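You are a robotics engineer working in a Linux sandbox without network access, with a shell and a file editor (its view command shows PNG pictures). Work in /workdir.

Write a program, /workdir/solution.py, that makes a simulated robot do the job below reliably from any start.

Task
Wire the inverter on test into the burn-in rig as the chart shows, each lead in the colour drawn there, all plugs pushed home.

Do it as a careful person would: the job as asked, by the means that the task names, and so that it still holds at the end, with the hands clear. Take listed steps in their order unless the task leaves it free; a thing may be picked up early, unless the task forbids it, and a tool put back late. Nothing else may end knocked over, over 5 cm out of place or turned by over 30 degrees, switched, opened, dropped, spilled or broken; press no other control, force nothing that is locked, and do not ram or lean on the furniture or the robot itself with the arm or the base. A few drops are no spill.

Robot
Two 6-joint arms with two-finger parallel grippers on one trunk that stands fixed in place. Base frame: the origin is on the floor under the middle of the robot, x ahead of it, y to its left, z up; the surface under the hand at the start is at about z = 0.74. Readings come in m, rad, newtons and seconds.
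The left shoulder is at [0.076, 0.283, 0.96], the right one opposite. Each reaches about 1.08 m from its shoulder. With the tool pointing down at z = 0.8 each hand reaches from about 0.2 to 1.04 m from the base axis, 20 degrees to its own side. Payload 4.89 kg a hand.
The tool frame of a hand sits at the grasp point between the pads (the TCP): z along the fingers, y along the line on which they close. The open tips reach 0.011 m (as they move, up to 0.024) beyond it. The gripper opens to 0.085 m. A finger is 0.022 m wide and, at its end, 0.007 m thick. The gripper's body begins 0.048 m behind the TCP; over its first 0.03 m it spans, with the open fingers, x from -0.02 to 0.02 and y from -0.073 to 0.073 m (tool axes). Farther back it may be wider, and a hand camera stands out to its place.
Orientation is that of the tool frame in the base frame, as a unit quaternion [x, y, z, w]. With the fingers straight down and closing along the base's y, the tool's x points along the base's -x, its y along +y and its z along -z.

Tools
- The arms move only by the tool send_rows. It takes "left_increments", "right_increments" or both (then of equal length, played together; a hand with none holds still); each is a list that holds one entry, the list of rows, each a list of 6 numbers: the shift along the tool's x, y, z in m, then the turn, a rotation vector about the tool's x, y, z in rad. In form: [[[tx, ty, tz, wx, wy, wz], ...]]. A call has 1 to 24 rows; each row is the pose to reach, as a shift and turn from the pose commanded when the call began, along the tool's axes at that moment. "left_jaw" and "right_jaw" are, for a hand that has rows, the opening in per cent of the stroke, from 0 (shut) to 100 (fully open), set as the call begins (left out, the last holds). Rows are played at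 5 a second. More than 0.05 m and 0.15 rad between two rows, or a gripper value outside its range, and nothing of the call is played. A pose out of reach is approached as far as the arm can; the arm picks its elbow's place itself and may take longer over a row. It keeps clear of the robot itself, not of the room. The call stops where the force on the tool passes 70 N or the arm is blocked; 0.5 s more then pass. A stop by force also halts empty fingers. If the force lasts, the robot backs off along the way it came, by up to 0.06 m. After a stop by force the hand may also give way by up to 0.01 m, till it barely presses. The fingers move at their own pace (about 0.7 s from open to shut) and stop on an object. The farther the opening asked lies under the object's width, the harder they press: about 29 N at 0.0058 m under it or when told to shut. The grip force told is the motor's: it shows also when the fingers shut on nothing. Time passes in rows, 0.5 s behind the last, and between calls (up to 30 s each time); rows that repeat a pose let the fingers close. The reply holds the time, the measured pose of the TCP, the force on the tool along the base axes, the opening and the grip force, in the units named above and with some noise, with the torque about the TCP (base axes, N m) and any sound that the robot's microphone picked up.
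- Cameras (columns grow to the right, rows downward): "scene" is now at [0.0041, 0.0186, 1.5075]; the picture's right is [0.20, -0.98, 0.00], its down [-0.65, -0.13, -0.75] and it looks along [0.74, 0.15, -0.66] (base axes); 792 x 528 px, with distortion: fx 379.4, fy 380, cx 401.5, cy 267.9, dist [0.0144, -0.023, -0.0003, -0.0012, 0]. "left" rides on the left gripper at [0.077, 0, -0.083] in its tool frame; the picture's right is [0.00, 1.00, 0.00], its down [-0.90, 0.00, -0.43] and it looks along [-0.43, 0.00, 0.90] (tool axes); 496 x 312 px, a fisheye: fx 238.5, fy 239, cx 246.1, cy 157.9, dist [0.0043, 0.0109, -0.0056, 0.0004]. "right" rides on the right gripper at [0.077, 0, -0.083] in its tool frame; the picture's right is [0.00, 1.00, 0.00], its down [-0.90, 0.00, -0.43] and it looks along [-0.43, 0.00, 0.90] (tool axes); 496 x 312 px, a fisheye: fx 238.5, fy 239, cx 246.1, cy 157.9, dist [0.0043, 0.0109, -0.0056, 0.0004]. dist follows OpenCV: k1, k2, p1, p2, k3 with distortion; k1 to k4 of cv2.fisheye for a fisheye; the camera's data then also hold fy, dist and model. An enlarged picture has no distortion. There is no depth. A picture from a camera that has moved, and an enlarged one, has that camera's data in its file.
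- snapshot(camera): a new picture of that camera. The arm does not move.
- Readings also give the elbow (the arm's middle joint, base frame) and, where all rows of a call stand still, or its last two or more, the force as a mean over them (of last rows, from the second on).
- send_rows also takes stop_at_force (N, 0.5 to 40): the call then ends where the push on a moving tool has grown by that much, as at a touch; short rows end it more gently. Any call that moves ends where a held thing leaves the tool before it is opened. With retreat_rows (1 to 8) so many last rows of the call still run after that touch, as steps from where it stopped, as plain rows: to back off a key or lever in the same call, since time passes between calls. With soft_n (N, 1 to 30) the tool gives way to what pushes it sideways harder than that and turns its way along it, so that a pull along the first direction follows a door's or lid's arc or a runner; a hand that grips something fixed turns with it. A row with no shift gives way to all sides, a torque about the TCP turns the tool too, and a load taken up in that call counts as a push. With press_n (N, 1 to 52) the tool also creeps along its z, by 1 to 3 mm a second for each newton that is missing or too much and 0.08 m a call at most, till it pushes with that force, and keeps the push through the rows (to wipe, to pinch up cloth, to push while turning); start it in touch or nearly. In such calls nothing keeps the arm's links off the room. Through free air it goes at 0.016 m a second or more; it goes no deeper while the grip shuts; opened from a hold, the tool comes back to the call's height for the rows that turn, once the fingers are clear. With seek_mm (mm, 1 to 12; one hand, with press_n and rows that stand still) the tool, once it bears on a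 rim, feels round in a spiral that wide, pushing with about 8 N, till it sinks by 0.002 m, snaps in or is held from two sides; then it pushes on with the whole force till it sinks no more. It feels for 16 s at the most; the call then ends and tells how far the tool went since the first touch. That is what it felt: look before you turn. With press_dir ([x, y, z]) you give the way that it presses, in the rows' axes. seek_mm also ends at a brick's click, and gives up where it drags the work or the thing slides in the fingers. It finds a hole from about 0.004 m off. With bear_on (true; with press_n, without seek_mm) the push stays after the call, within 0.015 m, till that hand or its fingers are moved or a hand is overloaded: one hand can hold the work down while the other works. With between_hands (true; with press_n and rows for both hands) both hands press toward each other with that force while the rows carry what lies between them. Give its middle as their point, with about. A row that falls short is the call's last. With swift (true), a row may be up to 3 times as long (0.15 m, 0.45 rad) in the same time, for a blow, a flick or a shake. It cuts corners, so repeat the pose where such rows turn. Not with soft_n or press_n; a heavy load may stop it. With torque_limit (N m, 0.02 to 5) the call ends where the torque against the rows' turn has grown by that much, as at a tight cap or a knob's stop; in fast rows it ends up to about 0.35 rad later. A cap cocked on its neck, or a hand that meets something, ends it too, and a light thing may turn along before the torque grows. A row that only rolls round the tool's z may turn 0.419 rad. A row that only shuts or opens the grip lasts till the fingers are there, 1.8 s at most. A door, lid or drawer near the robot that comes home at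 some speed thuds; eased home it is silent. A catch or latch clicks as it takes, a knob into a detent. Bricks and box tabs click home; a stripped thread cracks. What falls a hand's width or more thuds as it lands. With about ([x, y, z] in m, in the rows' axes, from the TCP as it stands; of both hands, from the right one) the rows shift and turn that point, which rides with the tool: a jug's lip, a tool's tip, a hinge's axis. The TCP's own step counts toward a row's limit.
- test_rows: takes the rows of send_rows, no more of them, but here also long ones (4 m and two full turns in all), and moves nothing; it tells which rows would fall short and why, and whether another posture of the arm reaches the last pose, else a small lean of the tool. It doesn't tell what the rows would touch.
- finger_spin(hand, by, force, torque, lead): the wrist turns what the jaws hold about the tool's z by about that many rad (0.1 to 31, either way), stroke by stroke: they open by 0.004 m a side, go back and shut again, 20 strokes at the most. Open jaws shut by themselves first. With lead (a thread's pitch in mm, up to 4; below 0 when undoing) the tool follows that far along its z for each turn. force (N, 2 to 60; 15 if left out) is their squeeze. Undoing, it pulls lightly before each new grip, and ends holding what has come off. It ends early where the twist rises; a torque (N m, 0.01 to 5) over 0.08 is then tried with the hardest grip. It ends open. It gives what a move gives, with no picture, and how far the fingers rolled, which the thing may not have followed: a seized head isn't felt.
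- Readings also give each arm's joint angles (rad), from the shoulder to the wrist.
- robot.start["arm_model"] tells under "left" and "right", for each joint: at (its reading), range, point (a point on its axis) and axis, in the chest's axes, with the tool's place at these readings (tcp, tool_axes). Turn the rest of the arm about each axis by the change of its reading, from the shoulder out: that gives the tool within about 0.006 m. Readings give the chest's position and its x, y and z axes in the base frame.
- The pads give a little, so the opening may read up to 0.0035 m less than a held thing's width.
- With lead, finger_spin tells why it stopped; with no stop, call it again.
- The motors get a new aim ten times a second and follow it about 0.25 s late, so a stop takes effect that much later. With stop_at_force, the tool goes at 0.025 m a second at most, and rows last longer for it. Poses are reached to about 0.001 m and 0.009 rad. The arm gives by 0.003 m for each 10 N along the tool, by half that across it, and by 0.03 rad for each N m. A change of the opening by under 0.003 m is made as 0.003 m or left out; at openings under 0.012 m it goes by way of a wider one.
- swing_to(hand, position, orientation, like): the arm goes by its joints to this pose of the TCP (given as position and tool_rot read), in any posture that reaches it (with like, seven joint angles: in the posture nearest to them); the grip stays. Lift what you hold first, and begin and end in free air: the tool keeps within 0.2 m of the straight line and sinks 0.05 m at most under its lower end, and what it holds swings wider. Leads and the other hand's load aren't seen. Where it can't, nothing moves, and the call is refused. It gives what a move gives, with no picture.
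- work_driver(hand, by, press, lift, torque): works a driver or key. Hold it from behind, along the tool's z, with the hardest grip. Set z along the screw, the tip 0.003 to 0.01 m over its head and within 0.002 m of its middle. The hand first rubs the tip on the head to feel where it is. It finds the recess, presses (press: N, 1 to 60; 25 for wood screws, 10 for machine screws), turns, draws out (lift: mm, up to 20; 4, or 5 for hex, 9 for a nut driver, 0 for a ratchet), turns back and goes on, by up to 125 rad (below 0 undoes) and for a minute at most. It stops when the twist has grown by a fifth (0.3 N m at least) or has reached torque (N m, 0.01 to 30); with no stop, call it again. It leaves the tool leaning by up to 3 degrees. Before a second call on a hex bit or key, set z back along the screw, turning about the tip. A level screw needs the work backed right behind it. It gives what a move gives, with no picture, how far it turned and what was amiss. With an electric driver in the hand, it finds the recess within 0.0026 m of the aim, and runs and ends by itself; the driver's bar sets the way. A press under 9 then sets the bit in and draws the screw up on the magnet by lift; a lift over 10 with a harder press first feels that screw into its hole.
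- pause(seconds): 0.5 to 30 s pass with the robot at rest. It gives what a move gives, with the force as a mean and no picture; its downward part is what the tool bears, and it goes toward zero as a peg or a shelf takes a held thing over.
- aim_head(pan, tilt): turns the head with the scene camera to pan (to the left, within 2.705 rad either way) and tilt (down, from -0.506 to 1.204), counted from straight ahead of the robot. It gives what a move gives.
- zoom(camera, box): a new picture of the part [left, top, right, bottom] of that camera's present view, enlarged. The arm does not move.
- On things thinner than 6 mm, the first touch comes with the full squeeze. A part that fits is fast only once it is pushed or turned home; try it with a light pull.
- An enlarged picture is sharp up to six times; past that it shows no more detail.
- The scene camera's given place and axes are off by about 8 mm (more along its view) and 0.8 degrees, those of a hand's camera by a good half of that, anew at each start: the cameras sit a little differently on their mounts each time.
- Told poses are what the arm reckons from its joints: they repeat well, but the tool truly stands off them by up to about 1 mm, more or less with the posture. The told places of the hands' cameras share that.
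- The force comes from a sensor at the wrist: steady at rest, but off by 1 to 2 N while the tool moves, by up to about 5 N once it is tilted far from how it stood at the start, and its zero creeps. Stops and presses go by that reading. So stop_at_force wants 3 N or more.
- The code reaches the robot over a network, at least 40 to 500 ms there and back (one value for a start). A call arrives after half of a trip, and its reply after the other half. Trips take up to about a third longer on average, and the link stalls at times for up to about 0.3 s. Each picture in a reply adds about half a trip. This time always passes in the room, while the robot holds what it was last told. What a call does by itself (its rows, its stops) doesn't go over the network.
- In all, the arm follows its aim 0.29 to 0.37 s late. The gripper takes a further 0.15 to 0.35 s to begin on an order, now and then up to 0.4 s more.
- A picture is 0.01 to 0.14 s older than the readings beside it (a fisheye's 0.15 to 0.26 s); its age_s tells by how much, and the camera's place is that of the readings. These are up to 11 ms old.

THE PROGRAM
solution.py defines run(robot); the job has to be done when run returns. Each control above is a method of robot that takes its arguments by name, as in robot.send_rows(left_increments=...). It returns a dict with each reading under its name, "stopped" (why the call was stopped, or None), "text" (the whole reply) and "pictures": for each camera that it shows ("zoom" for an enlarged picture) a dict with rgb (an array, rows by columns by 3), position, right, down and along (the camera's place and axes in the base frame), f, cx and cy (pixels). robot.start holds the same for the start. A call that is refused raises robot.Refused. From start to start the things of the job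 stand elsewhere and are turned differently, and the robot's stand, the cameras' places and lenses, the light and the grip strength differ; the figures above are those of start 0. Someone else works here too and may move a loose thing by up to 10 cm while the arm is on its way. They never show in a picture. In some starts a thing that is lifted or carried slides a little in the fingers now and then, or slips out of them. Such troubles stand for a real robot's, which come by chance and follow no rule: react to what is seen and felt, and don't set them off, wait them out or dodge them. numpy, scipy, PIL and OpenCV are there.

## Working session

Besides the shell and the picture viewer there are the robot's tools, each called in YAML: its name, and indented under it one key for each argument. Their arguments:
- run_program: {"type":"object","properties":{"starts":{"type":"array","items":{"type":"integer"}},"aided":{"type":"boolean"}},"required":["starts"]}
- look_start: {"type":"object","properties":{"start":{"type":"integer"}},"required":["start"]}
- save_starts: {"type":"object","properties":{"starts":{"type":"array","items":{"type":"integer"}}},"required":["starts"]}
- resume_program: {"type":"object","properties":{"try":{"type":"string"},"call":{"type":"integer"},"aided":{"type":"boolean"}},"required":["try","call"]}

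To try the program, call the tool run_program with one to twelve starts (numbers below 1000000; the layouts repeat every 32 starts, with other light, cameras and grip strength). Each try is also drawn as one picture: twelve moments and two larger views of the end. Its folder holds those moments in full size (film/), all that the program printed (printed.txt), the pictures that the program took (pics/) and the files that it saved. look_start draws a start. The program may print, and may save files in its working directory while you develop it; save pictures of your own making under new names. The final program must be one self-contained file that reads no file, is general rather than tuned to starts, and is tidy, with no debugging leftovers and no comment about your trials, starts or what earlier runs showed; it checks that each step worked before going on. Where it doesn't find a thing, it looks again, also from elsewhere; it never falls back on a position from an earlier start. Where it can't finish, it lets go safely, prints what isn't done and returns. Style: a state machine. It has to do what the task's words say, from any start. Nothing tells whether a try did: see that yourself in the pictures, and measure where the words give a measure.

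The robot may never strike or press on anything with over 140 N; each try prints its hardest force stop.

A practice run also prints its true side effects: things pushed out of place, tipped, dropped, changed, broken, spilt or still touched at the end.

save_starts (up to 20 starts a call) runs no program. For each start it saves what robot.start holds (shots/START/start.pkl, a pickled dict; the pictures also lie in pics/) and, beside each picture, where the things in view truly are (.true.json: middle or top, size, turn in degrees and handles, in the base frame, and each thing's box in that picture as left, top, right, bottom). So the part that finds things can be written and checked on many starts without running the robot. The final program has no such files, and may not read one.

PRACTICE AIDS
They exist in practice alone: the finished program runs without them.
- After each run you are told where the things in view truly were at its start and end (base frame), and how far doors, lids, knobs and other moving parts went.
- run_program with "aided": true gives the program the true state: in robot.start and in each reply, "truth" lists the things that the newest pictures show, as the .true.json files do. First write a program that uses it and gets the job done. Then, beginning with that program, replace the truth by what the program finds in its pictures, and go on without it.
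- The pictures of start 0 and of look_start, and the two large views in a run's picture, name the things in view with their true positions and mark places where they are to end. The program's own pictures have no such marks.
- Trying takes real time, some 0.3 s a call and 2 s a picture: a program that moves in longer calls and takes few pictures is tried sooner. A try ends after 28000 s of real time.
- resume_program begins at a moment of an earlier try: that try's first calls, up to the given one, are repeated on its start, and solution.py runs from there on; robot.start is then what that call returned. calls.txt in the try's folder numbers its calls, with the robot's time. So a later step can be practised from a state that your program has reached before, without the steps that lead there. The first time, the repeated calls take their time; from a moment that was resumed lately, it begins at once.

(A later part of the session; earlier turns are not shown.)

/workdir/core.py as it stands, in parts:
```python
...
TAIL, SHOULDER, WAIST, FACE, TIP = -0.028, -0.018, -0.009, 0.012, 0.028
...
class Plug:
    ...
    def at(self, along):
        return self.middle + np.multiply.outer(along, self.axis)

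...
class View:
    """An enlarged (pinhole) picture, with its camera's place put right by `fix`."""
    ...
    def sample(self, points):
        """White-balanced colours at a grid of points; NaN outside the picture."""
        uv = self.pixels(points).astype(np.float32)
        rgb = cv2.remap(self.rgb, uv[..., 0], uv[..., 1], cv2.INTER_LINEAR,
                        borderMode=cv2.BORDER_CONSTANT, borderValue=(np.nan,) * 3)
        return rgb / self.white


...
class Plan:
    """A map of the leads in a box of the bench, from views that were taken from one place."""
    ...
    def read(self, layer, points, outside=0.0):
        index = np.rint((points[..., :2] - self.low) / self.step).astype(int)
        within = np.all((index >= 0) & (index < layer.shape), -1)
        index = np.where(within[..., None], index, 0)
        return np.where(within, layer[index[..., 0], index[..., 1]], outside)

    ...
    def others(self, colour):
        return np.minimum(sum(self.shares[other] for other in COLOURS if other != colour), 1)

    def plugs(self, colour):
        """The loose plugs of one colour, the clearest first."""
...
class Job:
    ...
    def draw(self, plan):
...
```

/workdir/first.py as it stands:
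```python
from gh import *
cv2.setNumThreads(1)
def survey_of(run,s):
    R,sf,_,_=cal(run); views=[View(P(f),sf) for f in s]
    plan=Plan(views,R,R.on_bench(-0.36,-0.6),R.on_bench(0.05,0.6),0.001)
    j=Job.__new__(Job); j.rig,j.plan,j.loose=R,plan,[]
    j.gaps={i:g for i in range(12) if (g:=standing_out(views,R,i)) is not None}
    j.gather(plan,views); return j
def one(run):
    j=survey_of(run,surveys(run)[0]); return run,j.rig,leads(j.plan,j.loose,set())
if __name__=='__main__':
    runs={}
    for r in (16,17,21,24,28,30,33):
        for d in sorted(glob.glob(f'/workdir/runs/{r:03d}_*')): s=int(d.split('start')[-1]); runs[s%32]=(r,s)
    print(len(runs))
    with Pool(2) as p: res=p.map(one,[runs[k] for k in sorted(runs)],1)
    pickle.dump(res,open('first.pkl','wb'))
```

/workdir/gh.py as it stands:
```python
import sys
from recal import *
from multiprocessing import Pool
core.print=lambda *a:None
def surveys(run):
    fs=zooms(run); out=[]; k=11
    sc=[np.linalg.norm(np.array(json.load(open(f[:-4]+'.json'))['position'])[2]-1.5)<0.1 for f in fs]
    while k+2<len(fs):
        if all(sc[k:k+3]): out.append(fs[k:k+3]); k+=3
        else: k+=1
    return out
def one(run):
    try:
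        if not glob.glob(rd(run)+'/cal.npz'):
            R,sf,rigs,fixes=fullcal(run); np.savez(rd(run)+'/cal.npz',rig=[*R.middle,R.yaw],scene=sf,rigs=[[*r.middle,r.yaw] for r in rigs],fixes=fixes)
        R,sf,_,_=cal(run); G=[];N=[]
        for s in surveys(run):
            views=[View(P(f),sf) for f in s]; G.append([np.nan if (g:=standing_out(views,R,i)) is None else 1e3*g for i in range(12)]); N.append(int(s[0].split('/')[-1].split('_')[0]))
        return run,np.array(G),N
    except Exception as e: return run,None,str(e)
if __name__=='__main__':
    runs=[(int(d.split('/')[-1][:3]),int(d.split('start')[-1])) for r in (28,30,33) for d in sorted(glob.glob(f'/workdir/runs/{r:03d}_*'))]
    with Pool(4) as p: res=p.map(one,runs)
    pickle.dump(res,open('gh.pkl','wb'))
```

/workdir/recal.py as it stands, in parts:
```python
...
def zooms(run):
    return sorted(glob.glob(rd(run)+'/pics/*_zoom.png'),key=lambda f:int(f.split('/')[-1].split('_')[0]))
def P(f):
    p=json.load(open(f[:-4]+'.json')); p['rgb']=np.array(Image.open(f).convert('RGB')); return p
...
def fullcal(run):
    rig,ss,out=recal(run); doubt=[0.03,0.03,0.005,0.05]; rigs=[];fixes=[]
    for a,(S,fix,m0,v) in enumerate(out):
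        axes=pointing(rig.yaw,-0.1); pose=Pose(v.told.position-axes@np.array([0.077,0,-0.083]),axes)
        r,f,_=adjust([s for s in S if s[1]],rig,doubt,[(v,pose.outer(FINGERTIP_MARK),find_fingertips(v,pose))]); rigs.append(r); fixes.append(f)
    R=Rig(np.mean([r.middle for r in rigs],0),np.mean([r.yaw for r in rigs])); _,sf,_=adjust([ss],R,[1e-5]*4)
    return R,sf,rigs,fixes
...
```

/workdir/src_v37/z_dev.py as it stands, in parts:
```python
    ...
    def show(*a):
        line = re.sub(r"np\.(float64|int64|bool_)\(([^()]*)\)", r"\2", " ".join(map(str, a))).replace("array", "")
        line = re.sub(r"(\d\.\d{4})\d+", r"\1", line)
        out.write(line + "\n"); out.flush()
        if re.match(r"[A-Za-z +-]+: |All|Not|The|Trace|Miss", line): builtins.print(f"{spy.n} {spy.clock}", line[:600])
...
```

run_program:
  starts: [160,163,165,166,167,168,171,173,174,175,176,177]

```text
start 160: the program ran to its end; ended at 1032 s after 425 calls; force stops 0; side effects: none; picture: runs/037_start160/film.png
truly, at the start (base frame, m): red test lead middle [0.571, 0.361, 0.743]; red banana plug middle [0.684, 0.341, 0.746], turned -116.0 degrees; red banana plug middle [0.656, 0.284, 0.746], turned -116.0 degrees; black test lead middle [0.533, 0.096, 0.744]; black banana plug middle [0.637, 0.132, 0.746], turned -88.0 degrees; black banana plug middle [0.648, 0.056, 0.746], turned -97.0 degrees; red test lead middle [0.616, 0.039, 0.743]; red banana plug middle [0.724, 0.075, 0.746], turned -89.0 degrees; red banana plug middle [0.727, 0.011, 0.746], turned -89.0 degrees; brown test lead middle [0.587, -0.172, 0.743]; brown banana plug middle [0.702, -0.171, 0.746], turned -106.0 degrees; brown banana plug middle [0.685, -0.232, 0.746], turned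 -106.0 degrees; blue test lead middle [0.573, -0.053, 0.743]; blue banana plug middle [0.685, -0.021, 0.746], turned -86.0 degrees; blue banana plug middle [0.682, -0.085, 0.746], turned -91.0 degrees; green test lead middle [0.566, -0.353, 0.743]
truly, at the end (base frame, m): red test lead middle [0.666, 0.254, 0.761]; red banana plug middle [0.771, 0.324, 0.782], turned -90.0 degrees; red banana plug middle [0.771, 0.183, 0.782], turned -90.0 degrees; black test lead middle [0.675, 0.167, 0.763]; black banana plug middle [0.771, 0.274, 0.782], turned -90.0 degrees; black banana plug middle [0.771, 0.061, 0.782], turned -90.0 degrees; red test lead middle [0.664, 0.074, 0.761]; red banana plug middle [0.771, 0.135, 0.782], turned -90.0 degrees; red banana plug middle [0.771, 0.015, 0.782], turned -90.0 degrees; brown test lead middle [0.671, -0.148, 0.76]; brown banana plug middle [0.771, -0.051, 0.782], turned -89.0 degrees; brown banana plug middle [0.771, -0.221, 0.782], turned -90.0 degrees; blue test lead middle [0.67, -0.173, 0.762]; blue banana plug middle [0.771, -0.097, 0.782], turned -90.0 degrees; blue banana plug middle [0.771, -0.271, 0.782], turned -90.0 degrees; green test lead middle [0.67, -0.242, 0.762]
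supply -: no room to grip the plug, drawing it clear
All six leads are in.

start 163: the program ran to its end; ended at 1219 s after 504 calls; force stops 0; side effects: none; picture: runs/037_start163/film.png
truly, at the start (base frame, m): red test lead middle [0.601, 0.242, 0.743]; red banana plug middle [0.693, 0.31, 0.746], turned -71.0 degrees; red banana plug middle [0.715, 0.25, 0.746], turned -72.0 degrees; black test lead middle [0.546, 0.149, 0.743]; black banana plug middle [0.661, 0.141, 0.746], turned -104.0 degrees; black banana plug middle [0.641, 0.1, 0.746], turned -103.0 degrees; red test lead middle [0.616, -0.004, 0.743]; red banana plug middle [0.714, 0.056, 0.746], turned -75.0 degrees; red banana plug middle [0.731, -0.006, 0.746], turned -75.0 degrees; brown test lead middle [0.558, -0.184, 0.744]; brown banana plug middle [0.669, -0.207, 0.746], turned -117.0 degrees; brown banana plug middle [0.642, -0.263, 0.746], turned -120.0 degrees; blue test lead middle [0.576, -0.107, 0.744]; blue banana plug middle [0.681, -0.059, 0.746], turned -80.0 degrees; blue banana plug middle [0.689, -0.123, 0.746], turned -84.0 degrees; green test lead middle [0.544, -0.398, 0.743]
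truly, at the end (base frame, m): red test lead middle [0.666, 0.204, 0.761]; red banana plug middle [0.771, 0.274, 0.782], turned -90.0 degrees; red banana plug middle [0.771, 0.133, 0.782], turned -90.0 degrees; black test lead middle [0.62, 0.06, 0.753]; black banana plug middle [0.662, 0.144, 0.746], turned -107.0 degrees; black banana plug middle [0.771, 0.011, 0.782], turned -90.0 degrees; red test lead middle [0.664, 0.024, 0.761]; red banana plug middle [0.771, 0.085, 0.782], turned -90.0 degrees; red banana plug middle [0.771, -0.035, 0.782], turned -90.0 degrees; brown test lead middle [0.675, -0.203, 0.762]; brown banana plug middle [0.771, -0.101, 0.782], turned -90.0 degrees; brown banana plug middle [0.771, -0.271, 0.782], turned -90.0 degrees; blue test lead middle [0.694, -0.247, 0.769]; blue banana plug middle [0.771, -0.147, 0.782], turned -90.0 degrees; blue banana plug middle [0.771, -0.321, 0.782], turned -91.0 degrees; green test lead middle [0.675, -0.302, 0.76]
load N: no room to grip the plug, drawing it clear
load N: the fingers came down on something
supply -: the plug is no longer where it was seen
supply -: the plug is no longer where it was seen
supply -: the plug is no longer where it was seen
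supply -: the plug is no longer where it was seen
supply -: the plug is no longer where it was seen
supply -: the plug is no longer where it was seen
supply -: the plug is no longer where it was seen
supply -: the plug is no longer where it was seen
supply -: the plug is no longer where it was seen
supply -: the plug is no longer where it was seen
supply -: the plug is no longer where it was seen
supply -: the plug is no longer where it was seen
supply -: the plug is no longer where it was seen
supply -: the plug is no longer where it was seen
supply -: the plug is no longer where it was seen
supply -: the plug is no longer where it was seen
Not plugged home: supply -

start 165: the program ran to its end; ended at 1463 s after 478 calls; force stops 0; side effects: none; picture: runs/037_start165/film.png
truly, at the start (base frame, m): red test lead middle [0.662, 0.377, 0.745]; red banana plug middle [0.767, 0.425, 0.746], turned -82.0 degrees; red banana plug middle [0.774, 0.363, 0.746], turned -82.0 degrees; black test lead middle [0.674, 0.321, 0.743]; black banana plug middle [0.787, 0.303, 0.746], turned -115.0 degrees; black banana plug middle [0.76, 0.245, 0.746], turned -115.0 degrees; red test lead middle [0.715, 0.175, 0.743]; red banana plug middle [0.827, 0.151, 0.746], turned -118.0 degrees; red banana plug middle [0.797, 0.095, 0.746], turned -118.0 degrees; brown test lead middle [0.623, -0.065, 0.742]; brown banana plug middle [0.723, -0.008, 0.746], turned -76.0 degrees; brown banana plug middle [0.738, -0.07, 0.746], turned -76.0 degrees; blue test lead middle [0.709, -0.045, 0.745]; blue banana plug middle [0.805, 0.013, 0.746], turned -73.0 degrees; blue banana plug middle [0.824, -0.048, 0.746], turned -73.0 degrees; green test lead middle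 [0.712, -0.265, 0.743]
truly, at the end (base frame, m): red test lead middle [0.766, 0.304, 0.761]; red banana plug middle [0.871, 0.374, 0.782], turned -90.0 degrees; red banana plug middle [0.871, 0.233, 0.782], turned -90.0 degrees; black test lead middle [0.774, 0.218, 0.764]; black banana plug middle [0.871, 0.324, 0.782], turned -90.0 degrees; black banana plug middle [0.871, 0.111, 0.782], turned -90.0 degrees; red test lead middle [0.765, 0.126, 0.761]; red banana plug middle [0.871, 0.185, 0.782], turned -90.0 degrees; red banana plug middle [0.871, 0.065, 0.782], turned -90.0 degrees; brown test lead middle [0.768, -0.084, 0.763]; brown banana plug middle [0.871, -0.001, 0.782], turned -90.0 degrees; brown banana plug middle [0.871, -0.171, 0.782], turned -90.0 degrees; blue test lead middle [0.769, -0.131, 0.762]; blue banana plug middle [0.871, -0.047, 0.782], turned -90.0 degrees; blue banana plug middle [0.871, -0.221, 0.782], turned -90.0 degrees; green test lead middle [0.769, -0.182, 0.76]
load L: no room to grip the plug, drawing it clear
inverter L: the plug is not quite home
load L: no room to grip the plug, drawing it clear
supply +: the plug is not quite home
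All six leads are in.

start 166: the program ran to its end; ended at 1264 s after 487 calls; force stops 0; side effects: none; picture: runs/037_start166/film.png
truly, at the start (base frame, m): red test lead middle [0.644, 0.324, 0.744]; red banana plug middle [0.764, 0.358, 0.746], turned -84.0 degrees; red banana plug middle [0.744, 0.282, 0.746], turned -97.0 degrees; black test lead middle [0.639, 0.248, 0.743]; black banana plug middle [0.751, 0.255, 0.746], turned -100.0 degrees; black banana plug middle [0.743, 0.195, 0.746], turned -104.0 degrees; red test lead middle [0.604, 0.051, 0.743]; red banana plug middle [0.714, 0.083, 0.746], turned -90.0 degrees; red banana plug middle [0.714, 0.019, 0.746], turned -90.0 degrees; brown test lead middle [0.594, -0.098, 0.743]; brown banana plug middle [0.703, -0.056, 0.746], turned -79.0 degrees; brown banana plug middle [0.704, -0.118, 0.746], turned -86.0 degrees; blue test lead middle [0.689, -0.058, 0.743]; blue banana plug middle [0.804, -0.069, 0.746], turned -112.0 degrees; blue banana plug middle [0.78, -0.129, 0.746], turned -112.0 degrees; green test lead middle [0.588, -0.276, 0.743]
truly, at the end (base frame, m): red test lead middle [0.717, 0.249, 0.761]; red banana plug middle [0.821, 0.324, 0.782], turned -90.0 degrees; red banana plug middle [0.821, 0.183, 0.782], turned -90.0 degrees; black test lead middle [0.724, 0.17, 0.764]; black banana plug middle [0.821, 0.274, 0.782], turned -90.0 degrees; black banana plug middle [0.821, 0.061, 0.782], turned -90.0 degrees; red test lead middle [0.715, 0.076, 0.76]; red banana plug middle [0.821, 0.135, 0.782], turned -90.0 degrees; red banana plug middle [0.821, 0.015, 0.782], turned -90.0 degrees; brown test lead middle [0.718, -0.133, 0.763]; brown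 banana plug middle [0.821, -0.051, 0.782], turned -90.0 degrees; brown banana plug middle [0.821, -0.221, 0.782], turned -90.0 degrees; blue test lead middle [0.72, -0.176, 0.76]; blue banana plug middle [0.821, -0.097, 0.782], turned -90.0 degrees; blue banana plug middle [0.821, -0.271, 0.782], turned -90.0 degrees; green test lead middle [0.719, -0.233, 0.762]
ammeter IN: no room to grip the plug, drawing it clear
inverter L: no room to grip the plug, drawing it clear
load L: no room to grip the plug, drawing it clear
load L: no room to grip the plug, drawing it clear
All six leads are in.

start 167: the program ran to its end; ended at 1097 s after 407 calls; force stops 0; side effects: none; picture: runs/037_start167/film.png
truly, at the start (base frame, m): red test lead middle [0.588, 0.343, 0.744]; red banana plug middle [0.702, 0.367, 0.746], turned -93.0 degrees; red banana plug middle [0.694, 0.305, 0.746], turned -98.0 degrees; black test lead middle [0.617, 0.276, 0.743]; black banana plug middle [0.73, 0.258, 0.746], turned -116.0 degrees; black banana plug middle [0.703, 0.2, 0.746], turned -115.0 degrees; red test lead middle [0.599, 0.053, 0.743]; red banana plug middle [0.71, 0.081, 0.746], turned -92.0 degrees; red banana plug middle [0.708, 0.017, 0.746], turned -92.0 degrees; brown test lead middle [0.562, -0.184, 0.743]; brown banana plug middle [0.675, -0.167, 0.746], turned -97.0 degrees; brown banana plug middle [0.666, -0.23, 0.746], turned -97.0 degrees; blue test lead middle [0.573, -0.07, 0.743]; blue banana plug middle [0.68, -0.027, 0.746], turned -84.0 degrees; blue banana plug middle [0.686, -0.091, 0.746], turned -84.0 degrees; green test lead middle [0.613, -0.325, 0.743]
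truly, at the end (base frame, m): red test lead middle [0.666, 0.254, 0.761]; red banana plug middle [0.771, 0.324, 0.782], turned -90.0 degrees; red banana plug middle [0.771, 0.183, 0.782], turned -90.0 degrees; black test lead middle [0.675, 0.168, 0.763]; black banana plug middle [0.771, 0.274, 0.782], turned -90.0 degrees; black banana plug middle [0.771, 0.061, 0.782], turned -90.0 degrees; red test lead middle [0.664, 0.074, 0.761]; red banana plug middle [0.771, 0.135, 0.782], turned -90.0 degrees; red banana plug middle [0.771, 0.015, 0.782], turned -90.0 degrees; brown test lead middle [0.671, -0.148, 0.76]; brown banana plug middle [0.771, -0.051, 0.782], turned -89.0 degrees; brown banana plug middle [0.771, -0.221, 0.782], turned -90.0 degrees; blue test lead middle [0.67, -0.173, 0.762]; blue banana plug middle [0.771, -0.097, 0.782], turned -90.0 degrees; blue banana plug middle [0.771, -0.271, 0.782], turned -90.0 degrees; green test lead middle [0.671, -0.243, 0.76]
All six leads are in.

start 168: the program ran to its end; ended at 1119 s after 425 calls; force stops 0; side effects: none; picture: runs/037_start168/film.png
truly, at the start (base frame, m): red test lead middle [0.528, 0.242, 0.742]; red banana plug middle [0.637, 0.28, 0.746], turned -87.0 degrees; red banana plug middle [0.64, 0.217, 0.746], turned -87.0 degrees; black test lead middle [0.593, 0.079, 0.744]; black banana plug middle [0.672, 0.159, 0.746], turned -65.0 degrees; black banana plug middle [0.71, 0.101, 0.746], turned -63.0 degrees; red test lead middle [0.589, 0.06, 0.745]; red banana plug middle [0.705, 0.042, 0.746], turned -117.0 degrees; red banana plug middle [0.67, -0.02, 0.746], turned -118.0 degrees; brown test lead middle [0.558, -0.254, 0.743]; brown banana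 plug middle [0.665, -0.211, 0.746], turned -84.0 degrees; brown banana plug middle [0.671, -0.274, 0.746], turned -84.0 degrees; blue test lead middle [0.59, -0.148, 0.743]; blue banana plug middle [0.679, -0.076, 0.746], turned -67.0 degrees; blue banana plug middle [0.704, -0.135, 0.746], turned -67.0 degrees; green test lead middle [0.562, -0.376, 0.743]
truly, at the end (base frame, m): red test lead middle [0.665, 0.203, 0.764]; red banana plug middle [0.771, 0.274, 0.782], turned -90.0 degrees; red banana plug middle [0.771, 0.133, 0.782], turned -90.0 degrees; black test lead middle [0.675, 0.122, 0.762]; black banana plug middle [0.771, 0.224, 0.782], turned -90.0 degrees; black banana plug middle [0.771, 0.011, 0.782], turned -91.0 degrees; red test lead middle [0.665, 0.022, 0.76]; red banana plug middle [0.771, 0.085, 0.782], turned -89.0 degrees; red banana plug middle [0.771, -0.035, 0.782], turned -90.0 degrees; brown test lead middle [0.671, -0.198, 0.76]; brown banana plug middle [0.771, -0.101, 0.782], turned -90.0 degrees; brown banana plug middle [0.771, -0.271, 0.782], turned -90.0 degrees; blue test lead middle [0.67, -0.223, 0.762]; blue banana plug middle [0.771, -0.147, 0.782], turned -90.0 degrees; blue banana plug middle [0.771, -0.321, 0.782], turned -90.0 degrees; green test lead middle [0.67, -0.293, 0.761]
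ammeter OUT: no room to grip the plug, drawing it clear
All six leads are in.

start 171: the program ran to its end; ended at 1118 s after 445 calls; force stops 0; side effects: none; picture: runs/037_start171/film.png
truly, at the start (base frame, m): red test lead middle [0.676, 0.295, 0.743]; red banana plug middle [0.788, 0.318, 0.746], turned -95.0 degrees; red banana plug middle [0.783, 0.254, 0.746], turned -95.0 degrees; black test lead middle [0.641, 0.188, 0.743]; black banana plug middle [0.752, 0.159, 0.746], turned -121.0 degrees; black banana plug middle [0.719, 0.104, 0.746], turned -121.0 degrees; red test lead middle [0.687, 0.044, 0.743]; red banana plug middle [0.8, 0.066, 0.746], turned -95.0 degrees; red banana plug middle [0.795, 0.003, 0.746], turned -95.0 degrees; brown test lead middle [0.701, -0.267, 0.744]; brown banana plug middle [0.805, -0.235, 0.746], turned -93.0 degrees; brown banana plug middle [0.815, -0.293, 0.746], turned -88.0 degrees; blue test lead middle [0.729, -0.176, 0.744]; blue banana plug middle [0.84, -0.12, 0.746], turned -77.0 degrees; blue banana plug middle [0.833, -0.183, 0.746], turned -73.0 degrees; green test lead middle [0.691, -0.418, 0.743]
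truly, at the end (base frame, m): red test lead middle [0.766, 0.204, 0.761]; red banana plug middle [0.871, 0.274, 0.782], turned -90.0 degrees; red banana plug middle [0.871, 0.133, 0.782], turned -90.0 degrees; black test lead middle [0.774, 0.118, 0.764]; black banana plug middle [0.871, 0.224, 0.782], turned -90.0 degrees; black banana plug middle [0.871, 0.011, 0.782], turned -90.0 degrees; red test lead middle [0.765, 0.026, 0.761]; red banana plug middle [0.871, 0.085, 0.782], turned -90.0 degrees; red banana plug middle [0.871, -0.035, 0.782], turned -90.0 degrees; brown test lead middle [0.769, -0.188, 0.761]; brown banana plug middle [0.871, -0.101, 0.782], turned -90.0 degrees; brown banana plug middle [0.871, -0.271, 0.782], turned -90.0 degrees; blue test lead middle [0.768, -0.233, 0.762]; blue banana plug middle [0.871, -0.147, 0.782], turned -90.0 degrees; blue banana plug middle [0.871, -0.321, 0.782], turned -90.0 degrees; green test lead middle [0.768, -0.283, 0.764]
ammeter OUT: the plug is not quite home
inverter EARTH: the plug is not quite home
All six leads are in.

start 173: the program ran to its end; ended at 1219 s after 433 calls; force stops 0; side effects: none; picture: runs/037_start173/film.png
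truly, at the start (base frame, m): red test lead middle [0.645, 0.41, 0.743]; red banana plug middle [0.757, 0.384, 0.746], turned -119.0 degrees; red banana plug middle [0.726, 0.328, 0.746], turned -119.0 degrees; black test lead middle [0.585, 0.206, 0.744]; black banana plug middle [0.674, 0.27, 0.746], turned -68.0 degrees; black banana plug middle [0.699, 0.229, 0.746], turned -72.0 degrees; red test lead middle [0.638, 0.144, 0.743]; red banana plug middle [0.752, 0.135, 0.746], turned -113.0 degrees; red banana plug middle [0.73, 0.074, 0.746], turned -110.0 degrees; brown test lead middle [0.574, -0.091, 0.743]; brown banana plug middle [0.666, -0.021, 0.746], turned -67.0 degrees; brown banana plug middle [0.687, -0.08, 0.746], turned -68.0 degrees; blue test lead middle [0.657, -0.04, 0.743]; blue banana plug middle [0.751, 0.026, 0.746], turned -71.0 degrees; blue banana plug middle [0.772, -0.034, 0.746], turned -71.0 degrees; green test lead middle [0.645, -0.293, 0.743]
truly, at the end (base frame, m): red test lead middle [0.716, 0.304, 0.761]; red banana plug middle [0.821, 0.374, 0.782], turned -90.0 degrees; red banana plug middle [0.821, 0.233, 0.782], turned -90.0 degrees; black test lead middle [0.724, 0.218, 0.763]; black banana plug middle [0.821, 0.324, 0.782], turned -90.0 degrees; black banana plug middle [0.821, 0.111, 0.782], turned -90.0 degrees; red test lead middle [0.714, 0.123, 0.761]; red banana plug middle [0.821, 0.185, 0.782], turned -90.0 degrees; red banana plug middle [0.821, 0.065, 0.782], turned -90.0 degrees; brown test lead middle [0.718, -0.087, 0.762]; brown banana plug middle [0.821, -0.001, 0.782], turned -90.0 degrees; brown banana plug middle [0.821, -0.171, 0.782], turned -90.0 degrees; blue test lead middle [0.719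, -0.133, 0.761]; blue banana plug middle [0.821, -0.047, 0.782], turned -90.0 degrees; blue banana plug middle [0.821, -0.221, 0.782], turned -90.0 degrees; green test lead middle [0.719, -0.183, 0.76]
inverter L: no room to grip the plug, drawing it clear
load L: no room to grip the plug, drawing it clear
All six leads are in.

start 174: the program ran to its end; ended at 1048 s after 409 calls; force stops 0; side effects: none; picture: runs/037_start174/film.png
truly, at the start (base frame, m): red test lead middle [0.633, 0.358, 0.743]; red banana plug middle [0.748, 0.36, 0.746], turned -105.0 degrees; red banana plug middle [0.731, 0.298, 0.746], turned -105.0 degrees; black test lead middle [0.647, 0.227, 0.743]; black banana plug middle [0.761, 0.237, 0.746], turned -101.0 degrees; black banana plug middle [0.749, 0.174, 0.746], turned -101.0 degrees; red test lead middle [0.65, 0.021, 0.744]; red banana plug middle [0.735, 0.098, 0.746], turned -63.0 degrees; red banana plug middle [0.763, 0.04, 0.746], turned -64.0 degrees; brown test lead middle [0.629, -0.16, 0.743]; brown banana plug middle [0.744, -0.151, 0.746], turned -102.0 degrees; brown banana plug middle [0.73, -0.214, 0.746], turned -102.0 degrees; blue test lead middle [0.66, -0.036, 0.744]; blue banana plug middle [0.773, -0.012, 0.746], turned -92.0 degrees; blue banana plug middle [0.768, -0.076, 0.746], turned -94.0 degrees; green test lead middle [0.561, -0.267, 0.742]
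truly, at the end (base frame, m): red test lead middle [0.716, 0.254, 0.761]; red banana plug middle [0.821, 0.324, 0.782], turned -90.0 degrees; red banana plug middle [0.821, 0.183, 0.782], turned -90.0 degrees; black test lead middle [0.725, 0.167, 0.761]; black banana plug middle [0.821, 0.274, 0.782], turned -90.0 degrees; black banana plug middle [0.821, 0.061, 0.782], turned -90.0 degrees; red test lead middle [0.751, 0.018, 0.77]; red banana plug middle [0.821, 0.134, 0.782], turned -89.0 degrees; red banana plug middle [0.821, 0.015, 0.782], turned -90.0 degrees; brown test lead middle [0.723, -0.134, 0.762]; brown banana plug middle [0.821, -0.051, 0.782], turned -90.0 degrees; brown banana plug middle [0.821, -0.221, 0.782], turned -90.0 degrees; blue test lead middle [0.73, -0.155, 0.764]; blue banana plug middle [0.821, -0.097, 0.782], turned -90.0 degrees; blue banana plug middle [0.821, -0.271, 0.782], turned -91.0 degrees; green test lead middle [0.718, -0.232, 0.764]
All six leads are in.

start 175: the program ran to its end; ended at 1890 s after 650 calls; force stops 0; side effects: none; picture: runs/037_start175/film.png
truly, at the start (base frame, m): red test lead middle [0.618, 0.308, 0.743]; red banana plug middle [0.727, 0.344, 0.746], turned -88.0 degrees; red banana plug middle [0.729, 0.28, 0.746], turned -88.0 degrees; black test lead middle [0.583, 0.137, 0.742]; black banana plug middle [0.698, 0.146, 0.746], turned -102.0 degrees; black banana plug middle [0.684, 0.084, 0.746], turned -102.0 degrees; red test lead middle [0.677, 0.114, 0.745]; red banana plug middle [0.786, 0.133, 0.746], turned -93.0 degrees; red banana plug middle [0.783, 0.069, 0.746], turned -93.0 degrees; brown test lead middle [0.636, -0.191, 0.744]; brown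 banana plug middle [0.747, -0.142, 0.746], turned -80.0 degrees; brown banana plug middle [0.741, -0.2, 0.746], turned -76.0 degrees; blue test lead middle [0.667, 0.001, 0.743]; blue banana plug middle [0.782, 0.0, 0.746], turned -106.0 degrees; blue banana plug middle [0.764, -0.061, 0.746], turned -106.0 degrees; green test lead middle [0.648, -0.276, 0.744]
truly, at the end (base frame, m): red test lead middle [0.716, 0.254, 0.761]; red banana plug middle [0.821, 0.324, 0.782], turned -90.0 degrees; red banana plug middle [0.821, 0.183, 0.782], turned -90.0 degrees; black test lead middle [0.725, 0.167, 0.761]; black banana plug middle [0.821, 0.274, 0.782], turned -90.0 degrees; black banana plug middle [0.821, 0.061, 0.782], turned -90.0 degrees; red test lead middle [0.715, 0.08, 0.765]; red banana plug middle [0.821, 0.135, 0.782], turned -90.0 degrees; red banana plug middle [0.821, 0.015, 0.782], turned -90.0 degrees; brown test lead middle [0.786, -0.173, 0.827]; brown banana plug middle [0.821, -0.052, 0.782], turned -89.0 degrees; brown banana plug middle [0.821, -0.221, 0.782], turned -91.0 degrees; blue test lead middle [0.758, -0.206, 0.794]; blue banana plug middle [0.821, -0.097, 0.782], turned -89.0 degrees; blue banana plug middle [0.821, -0.271, 0.782], turned -90.0 degrees; green test lead middle [0.721, -0.224, 0.759]
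load EARTH: the plug slipped out of the fingers
load L: no room to grip the plug, drawing it clear
load L: the fingers came down on something
inverter N: no room to grip the plug, drawing it clear
load L: no room to grip the plug, drawing it clear
load L: the fingers came down on something
load L: no room to grip the plug, drawing it clear
load L: a cable hangs on the hand
load L: no room to grip the plug, drawing it clear
load L: no room to grip the plug, drawing it clear
load L: the plug will not go home, taking it out
load L: no room to grip the plug, drawing it clear
load L: the plug has turned in the fingers
supply -: no room to grip the plug, drawing it clear
load L: a cable hangs on the hand
All six leads are in.

start 176: the program ran to its end; ended at 1129 s after 443 calls; force stops 0; side effects: none; picture: runs/037_start176/film.png
truly, at the start (base frame, m): red test lead middle [0.566, 0.268, 0.743]; red banana plug middle [0.675, 0.302, 0.746], turned -89.0 degrees; red banana plug middle [0.677, 0.238, 0.746], turned -89.0 degrees; black test lead middle [0.614, 0.04, 0.744]; black banana plug middle [0.712, 0.082, 0.746], turned -85.0 degrees; black banana plug middle [0.734, 0.021, 0.746], turned -88.0 degrees; red test lead middle [0.607, 0.02, 0.743]; red banana plug middle [0.718, 0.051, 0.746], turned -90.0 degrees; red banana plug middle [0.716, -0.013, 0.746], turned -90.0 degrees; brown test lead middle [0.634, -0.171, 0.744]; brown banana plug middle [0.742, -0.21, 0.746], turned -126.0 degrees; brown banana plug middle [0.704, -0.261, 0.746], turned -127.0 degrees; blue test lead middle [0.641, -0.085, 0.743]; blue banana plug middle [0.755, -0.07, 0.746], turned -98.0 degrees; blue banana plug middle [0.744, -0.126,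 0.746], turned -98.0 degrees; green test lead middle [0.599, -0.421, 0.743]
truly, at the end (base frame, m): red test lead middle [0.666, 0.205, 0.761]; red banana plug middle [0.771, 0.274, 0.782], turned -90.0 degrees; red banana plug middle [0.771, 0.133, 0.782], turned -90.0 degrees; black test lead middle [0.674, 0.117, 0.765]; black banana plug middle [0.771, 0.224, 0.782], turned -90.0 degrees; black banana plug middle [0.771, 0.011, 0.782], turned -90.0 degrees; red test lead middle [0.664, 0.023, 0.761]; red banana plug middle [0.771, 0.085, 0.782], turned -90.0 degrees; red banana plug middle [0.771, -0.035, 0.782], turned -90.0 degrees; brown test lead middle [0.671, -0.199, 0.762]; brown banana plug middle [0.771, -0.101, 0.782], turned -90.0 degrees; brown banana plug middle [0.771, -0.271, 0.782], turned -90.0 degrees; blue test lead middle [0.67, -0.223, 0.763]; blue banana plug middle [0.771, -0.147, 0.782], turned -90.0 degrees; blue banana plug middle [0.771, -0.321, 0.782], turned -90.0 degrees; green test lead middle [0.668, -0.281, 0.765]
inverter N: no room to grip the plug, drawing it clear
inverter L: no room to grip the plug, drawing it clear
All six leads are in.

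start 177: the program ran to its end; ended at 1145 s after 457 calls; force stops 0; side effects: none; picture: runs/037_start177/film.png
truly, at the start (base frame, m): red test lead middle [0.683, 0.362, 0.744]; red banana plug middle [0.777, 0.43, 0.746], turned -71.0 degrees; red banana plug middle [0.797, 0.369, 0.746], turned -71.0 degrees; black test lead middle [0.683, 0.292, 0.744]; black banana plug middle [0.792, 0.325, 0.746], turned -86.0 degrees; black banana plug middle [0.794, 0.264, 0.746], turned -88.0 degrees; red test lead middle [0.674, 0.19, 0.743]; red banana plug middle [0.786, 0.214, 0.746], turned -94.0 degrees; red banana plug middle [0.782, 0.15, 0.746], turned -94.0 degrees; brown test lead middle [0.633, 0.046, 0.742]; brown banana plug middle [0.747, 0.034, 0.746], turned -112.0 degrees; brown banana plug middle [0.723, -0.025, 0.746], turned -112.0 degrees; blue test lead middle [0.74, 0.019, 0.744]; blue banana plug middle [0.845, 0.038, 0.746], turned -85.0 degrees; blue banana plug middle [0.85, -0.026, 0.746], turned -85.0 degrees; green test lead middle [0.659, -0.152, 0.743]
truly, at the end (base frame, m): red test lead middle [0.766, 0.354, 0.761]; red banana plug middle [0.871, 0.424, 0.782], turned -90.0 degrees; red banana plug middle [0.871, 0.283, 0.782], turned -91.0 degrees; black test lead middle [0.776, 0.269, 0.76]; black banana plug middle [0.871, 0.374, 0.782], turned -90.0 degrees; black banana plug middle [0.871, 0.161, 0.782], turned -90.0 degrees; red test lead middle [0.765, 0.177, 0.76]; red banana plug middle [0.871, 0.235, 0.782], turned -90.0 degrees; red banana plug middle [0.871, 0.115, 0.782], turned -90.0 degrees; brown test lead middle [0.768, -0.035, 0.763]; brown banana plug middle [0.871, 0.049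, 0.782], turned -90.0 degrees; brown banana plug middle [0.871, -0.121, 0.782], turned -90.0 degrees; blue test lead middle [0.771, -0.072, 0.761]; blue banana plug middle [0.871, 0.003, 0.782], turned -90.0 degrees; blue banana plug middle [0.871, -0.171, 0.782], turned -90.0 degrees; green test lead middle [0.769, -0.133, 0.762]
load N: no room to grip the plug, drawing it clear
inverter EARTH: no room to grip the plug, drawing it clear
ammeter IN: the fingers did not close on the plug alone
All six leads are in.
```

```bash
cd /workdir && python - <<'E'
src=''.join(open(f'/workdir/src/{n}.py').read() for n in ('a_head','b_vision','c_robot','d_plan','e_job')); open('/workdir/core.py','w').write(src)
E
cat > t163.py <<'E'
from first import *
import gh
run=(37,163)
if not glob.glob(rd(run)+'/cal.npz'):
    R,sf,rigs,fixes=fullcal(run); np.savez(rd(run)+'/cal.npz',rig=[*R.middle,R.yaw],scene=sf,rigs=[[*r.middle,r.yaw] for r in rigs],fixes=fixes)
R,sf,rigs,fixes=cal(run); S=surveys(run); fs=zooms(run)
print([s[0].split('/')[-1][:3] for s in S])
j=survey_of(run,S[-2]); print(j.loose, sorted(j.gaps))
f=fs[fs.index(S[-2][2])+1]; v=View(P(f),fixes[0]); spot=j.loose[0].at(WAIST)
plan=Plan([v],rigs[0],spot-0.055,spot+0.055,0.0005); print(f,v.white,plan.plugs('black'))
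sv=View(P(S[-2][0]),sf); sv2=View(P(S[-2][1]),sf)
g=lambda a:np.repeat((np.clip(a,0,1)*255).astype(np.uint8)[::-1,::-1,None],3,2)
rgb=np.clip(np.nan_to_num(v.sample(plan.points))*200,0,255).astype(np.uint8)[::-1,::-1]
show([cv2.resize(draw(sv2,j.loose[0]),None,fx=0.7,fy=0.7),v.rgb.astype(np.uint8)]+[cv2.resize(x.copy(),None,fx=1.5,fy=1.5) for x in (rgb,g(plan.shares['black']),g(plan.others('black')))])
E
python t163.py
```

```text
['049', '089', '125', '160', '194', '229', '262', '297', '315', '346', '376', '409', '439', '446', '454', '461', '468', '475', '482', '490', '497', '504', '511', '518', '526', '533', '540', '547', '554']
[Plug(colour='black', middle=array([0.6619, 0.1433, 0.7469]), axis=array([ 0.9595, -0.2817,  0.002 ]))] [0, 2, 3, 4, 5, 6, 7, 8, 9, 10, 11]
/workdir/runs/037_start163/pics/552_zoom.png [190. 195. 199.] []
```

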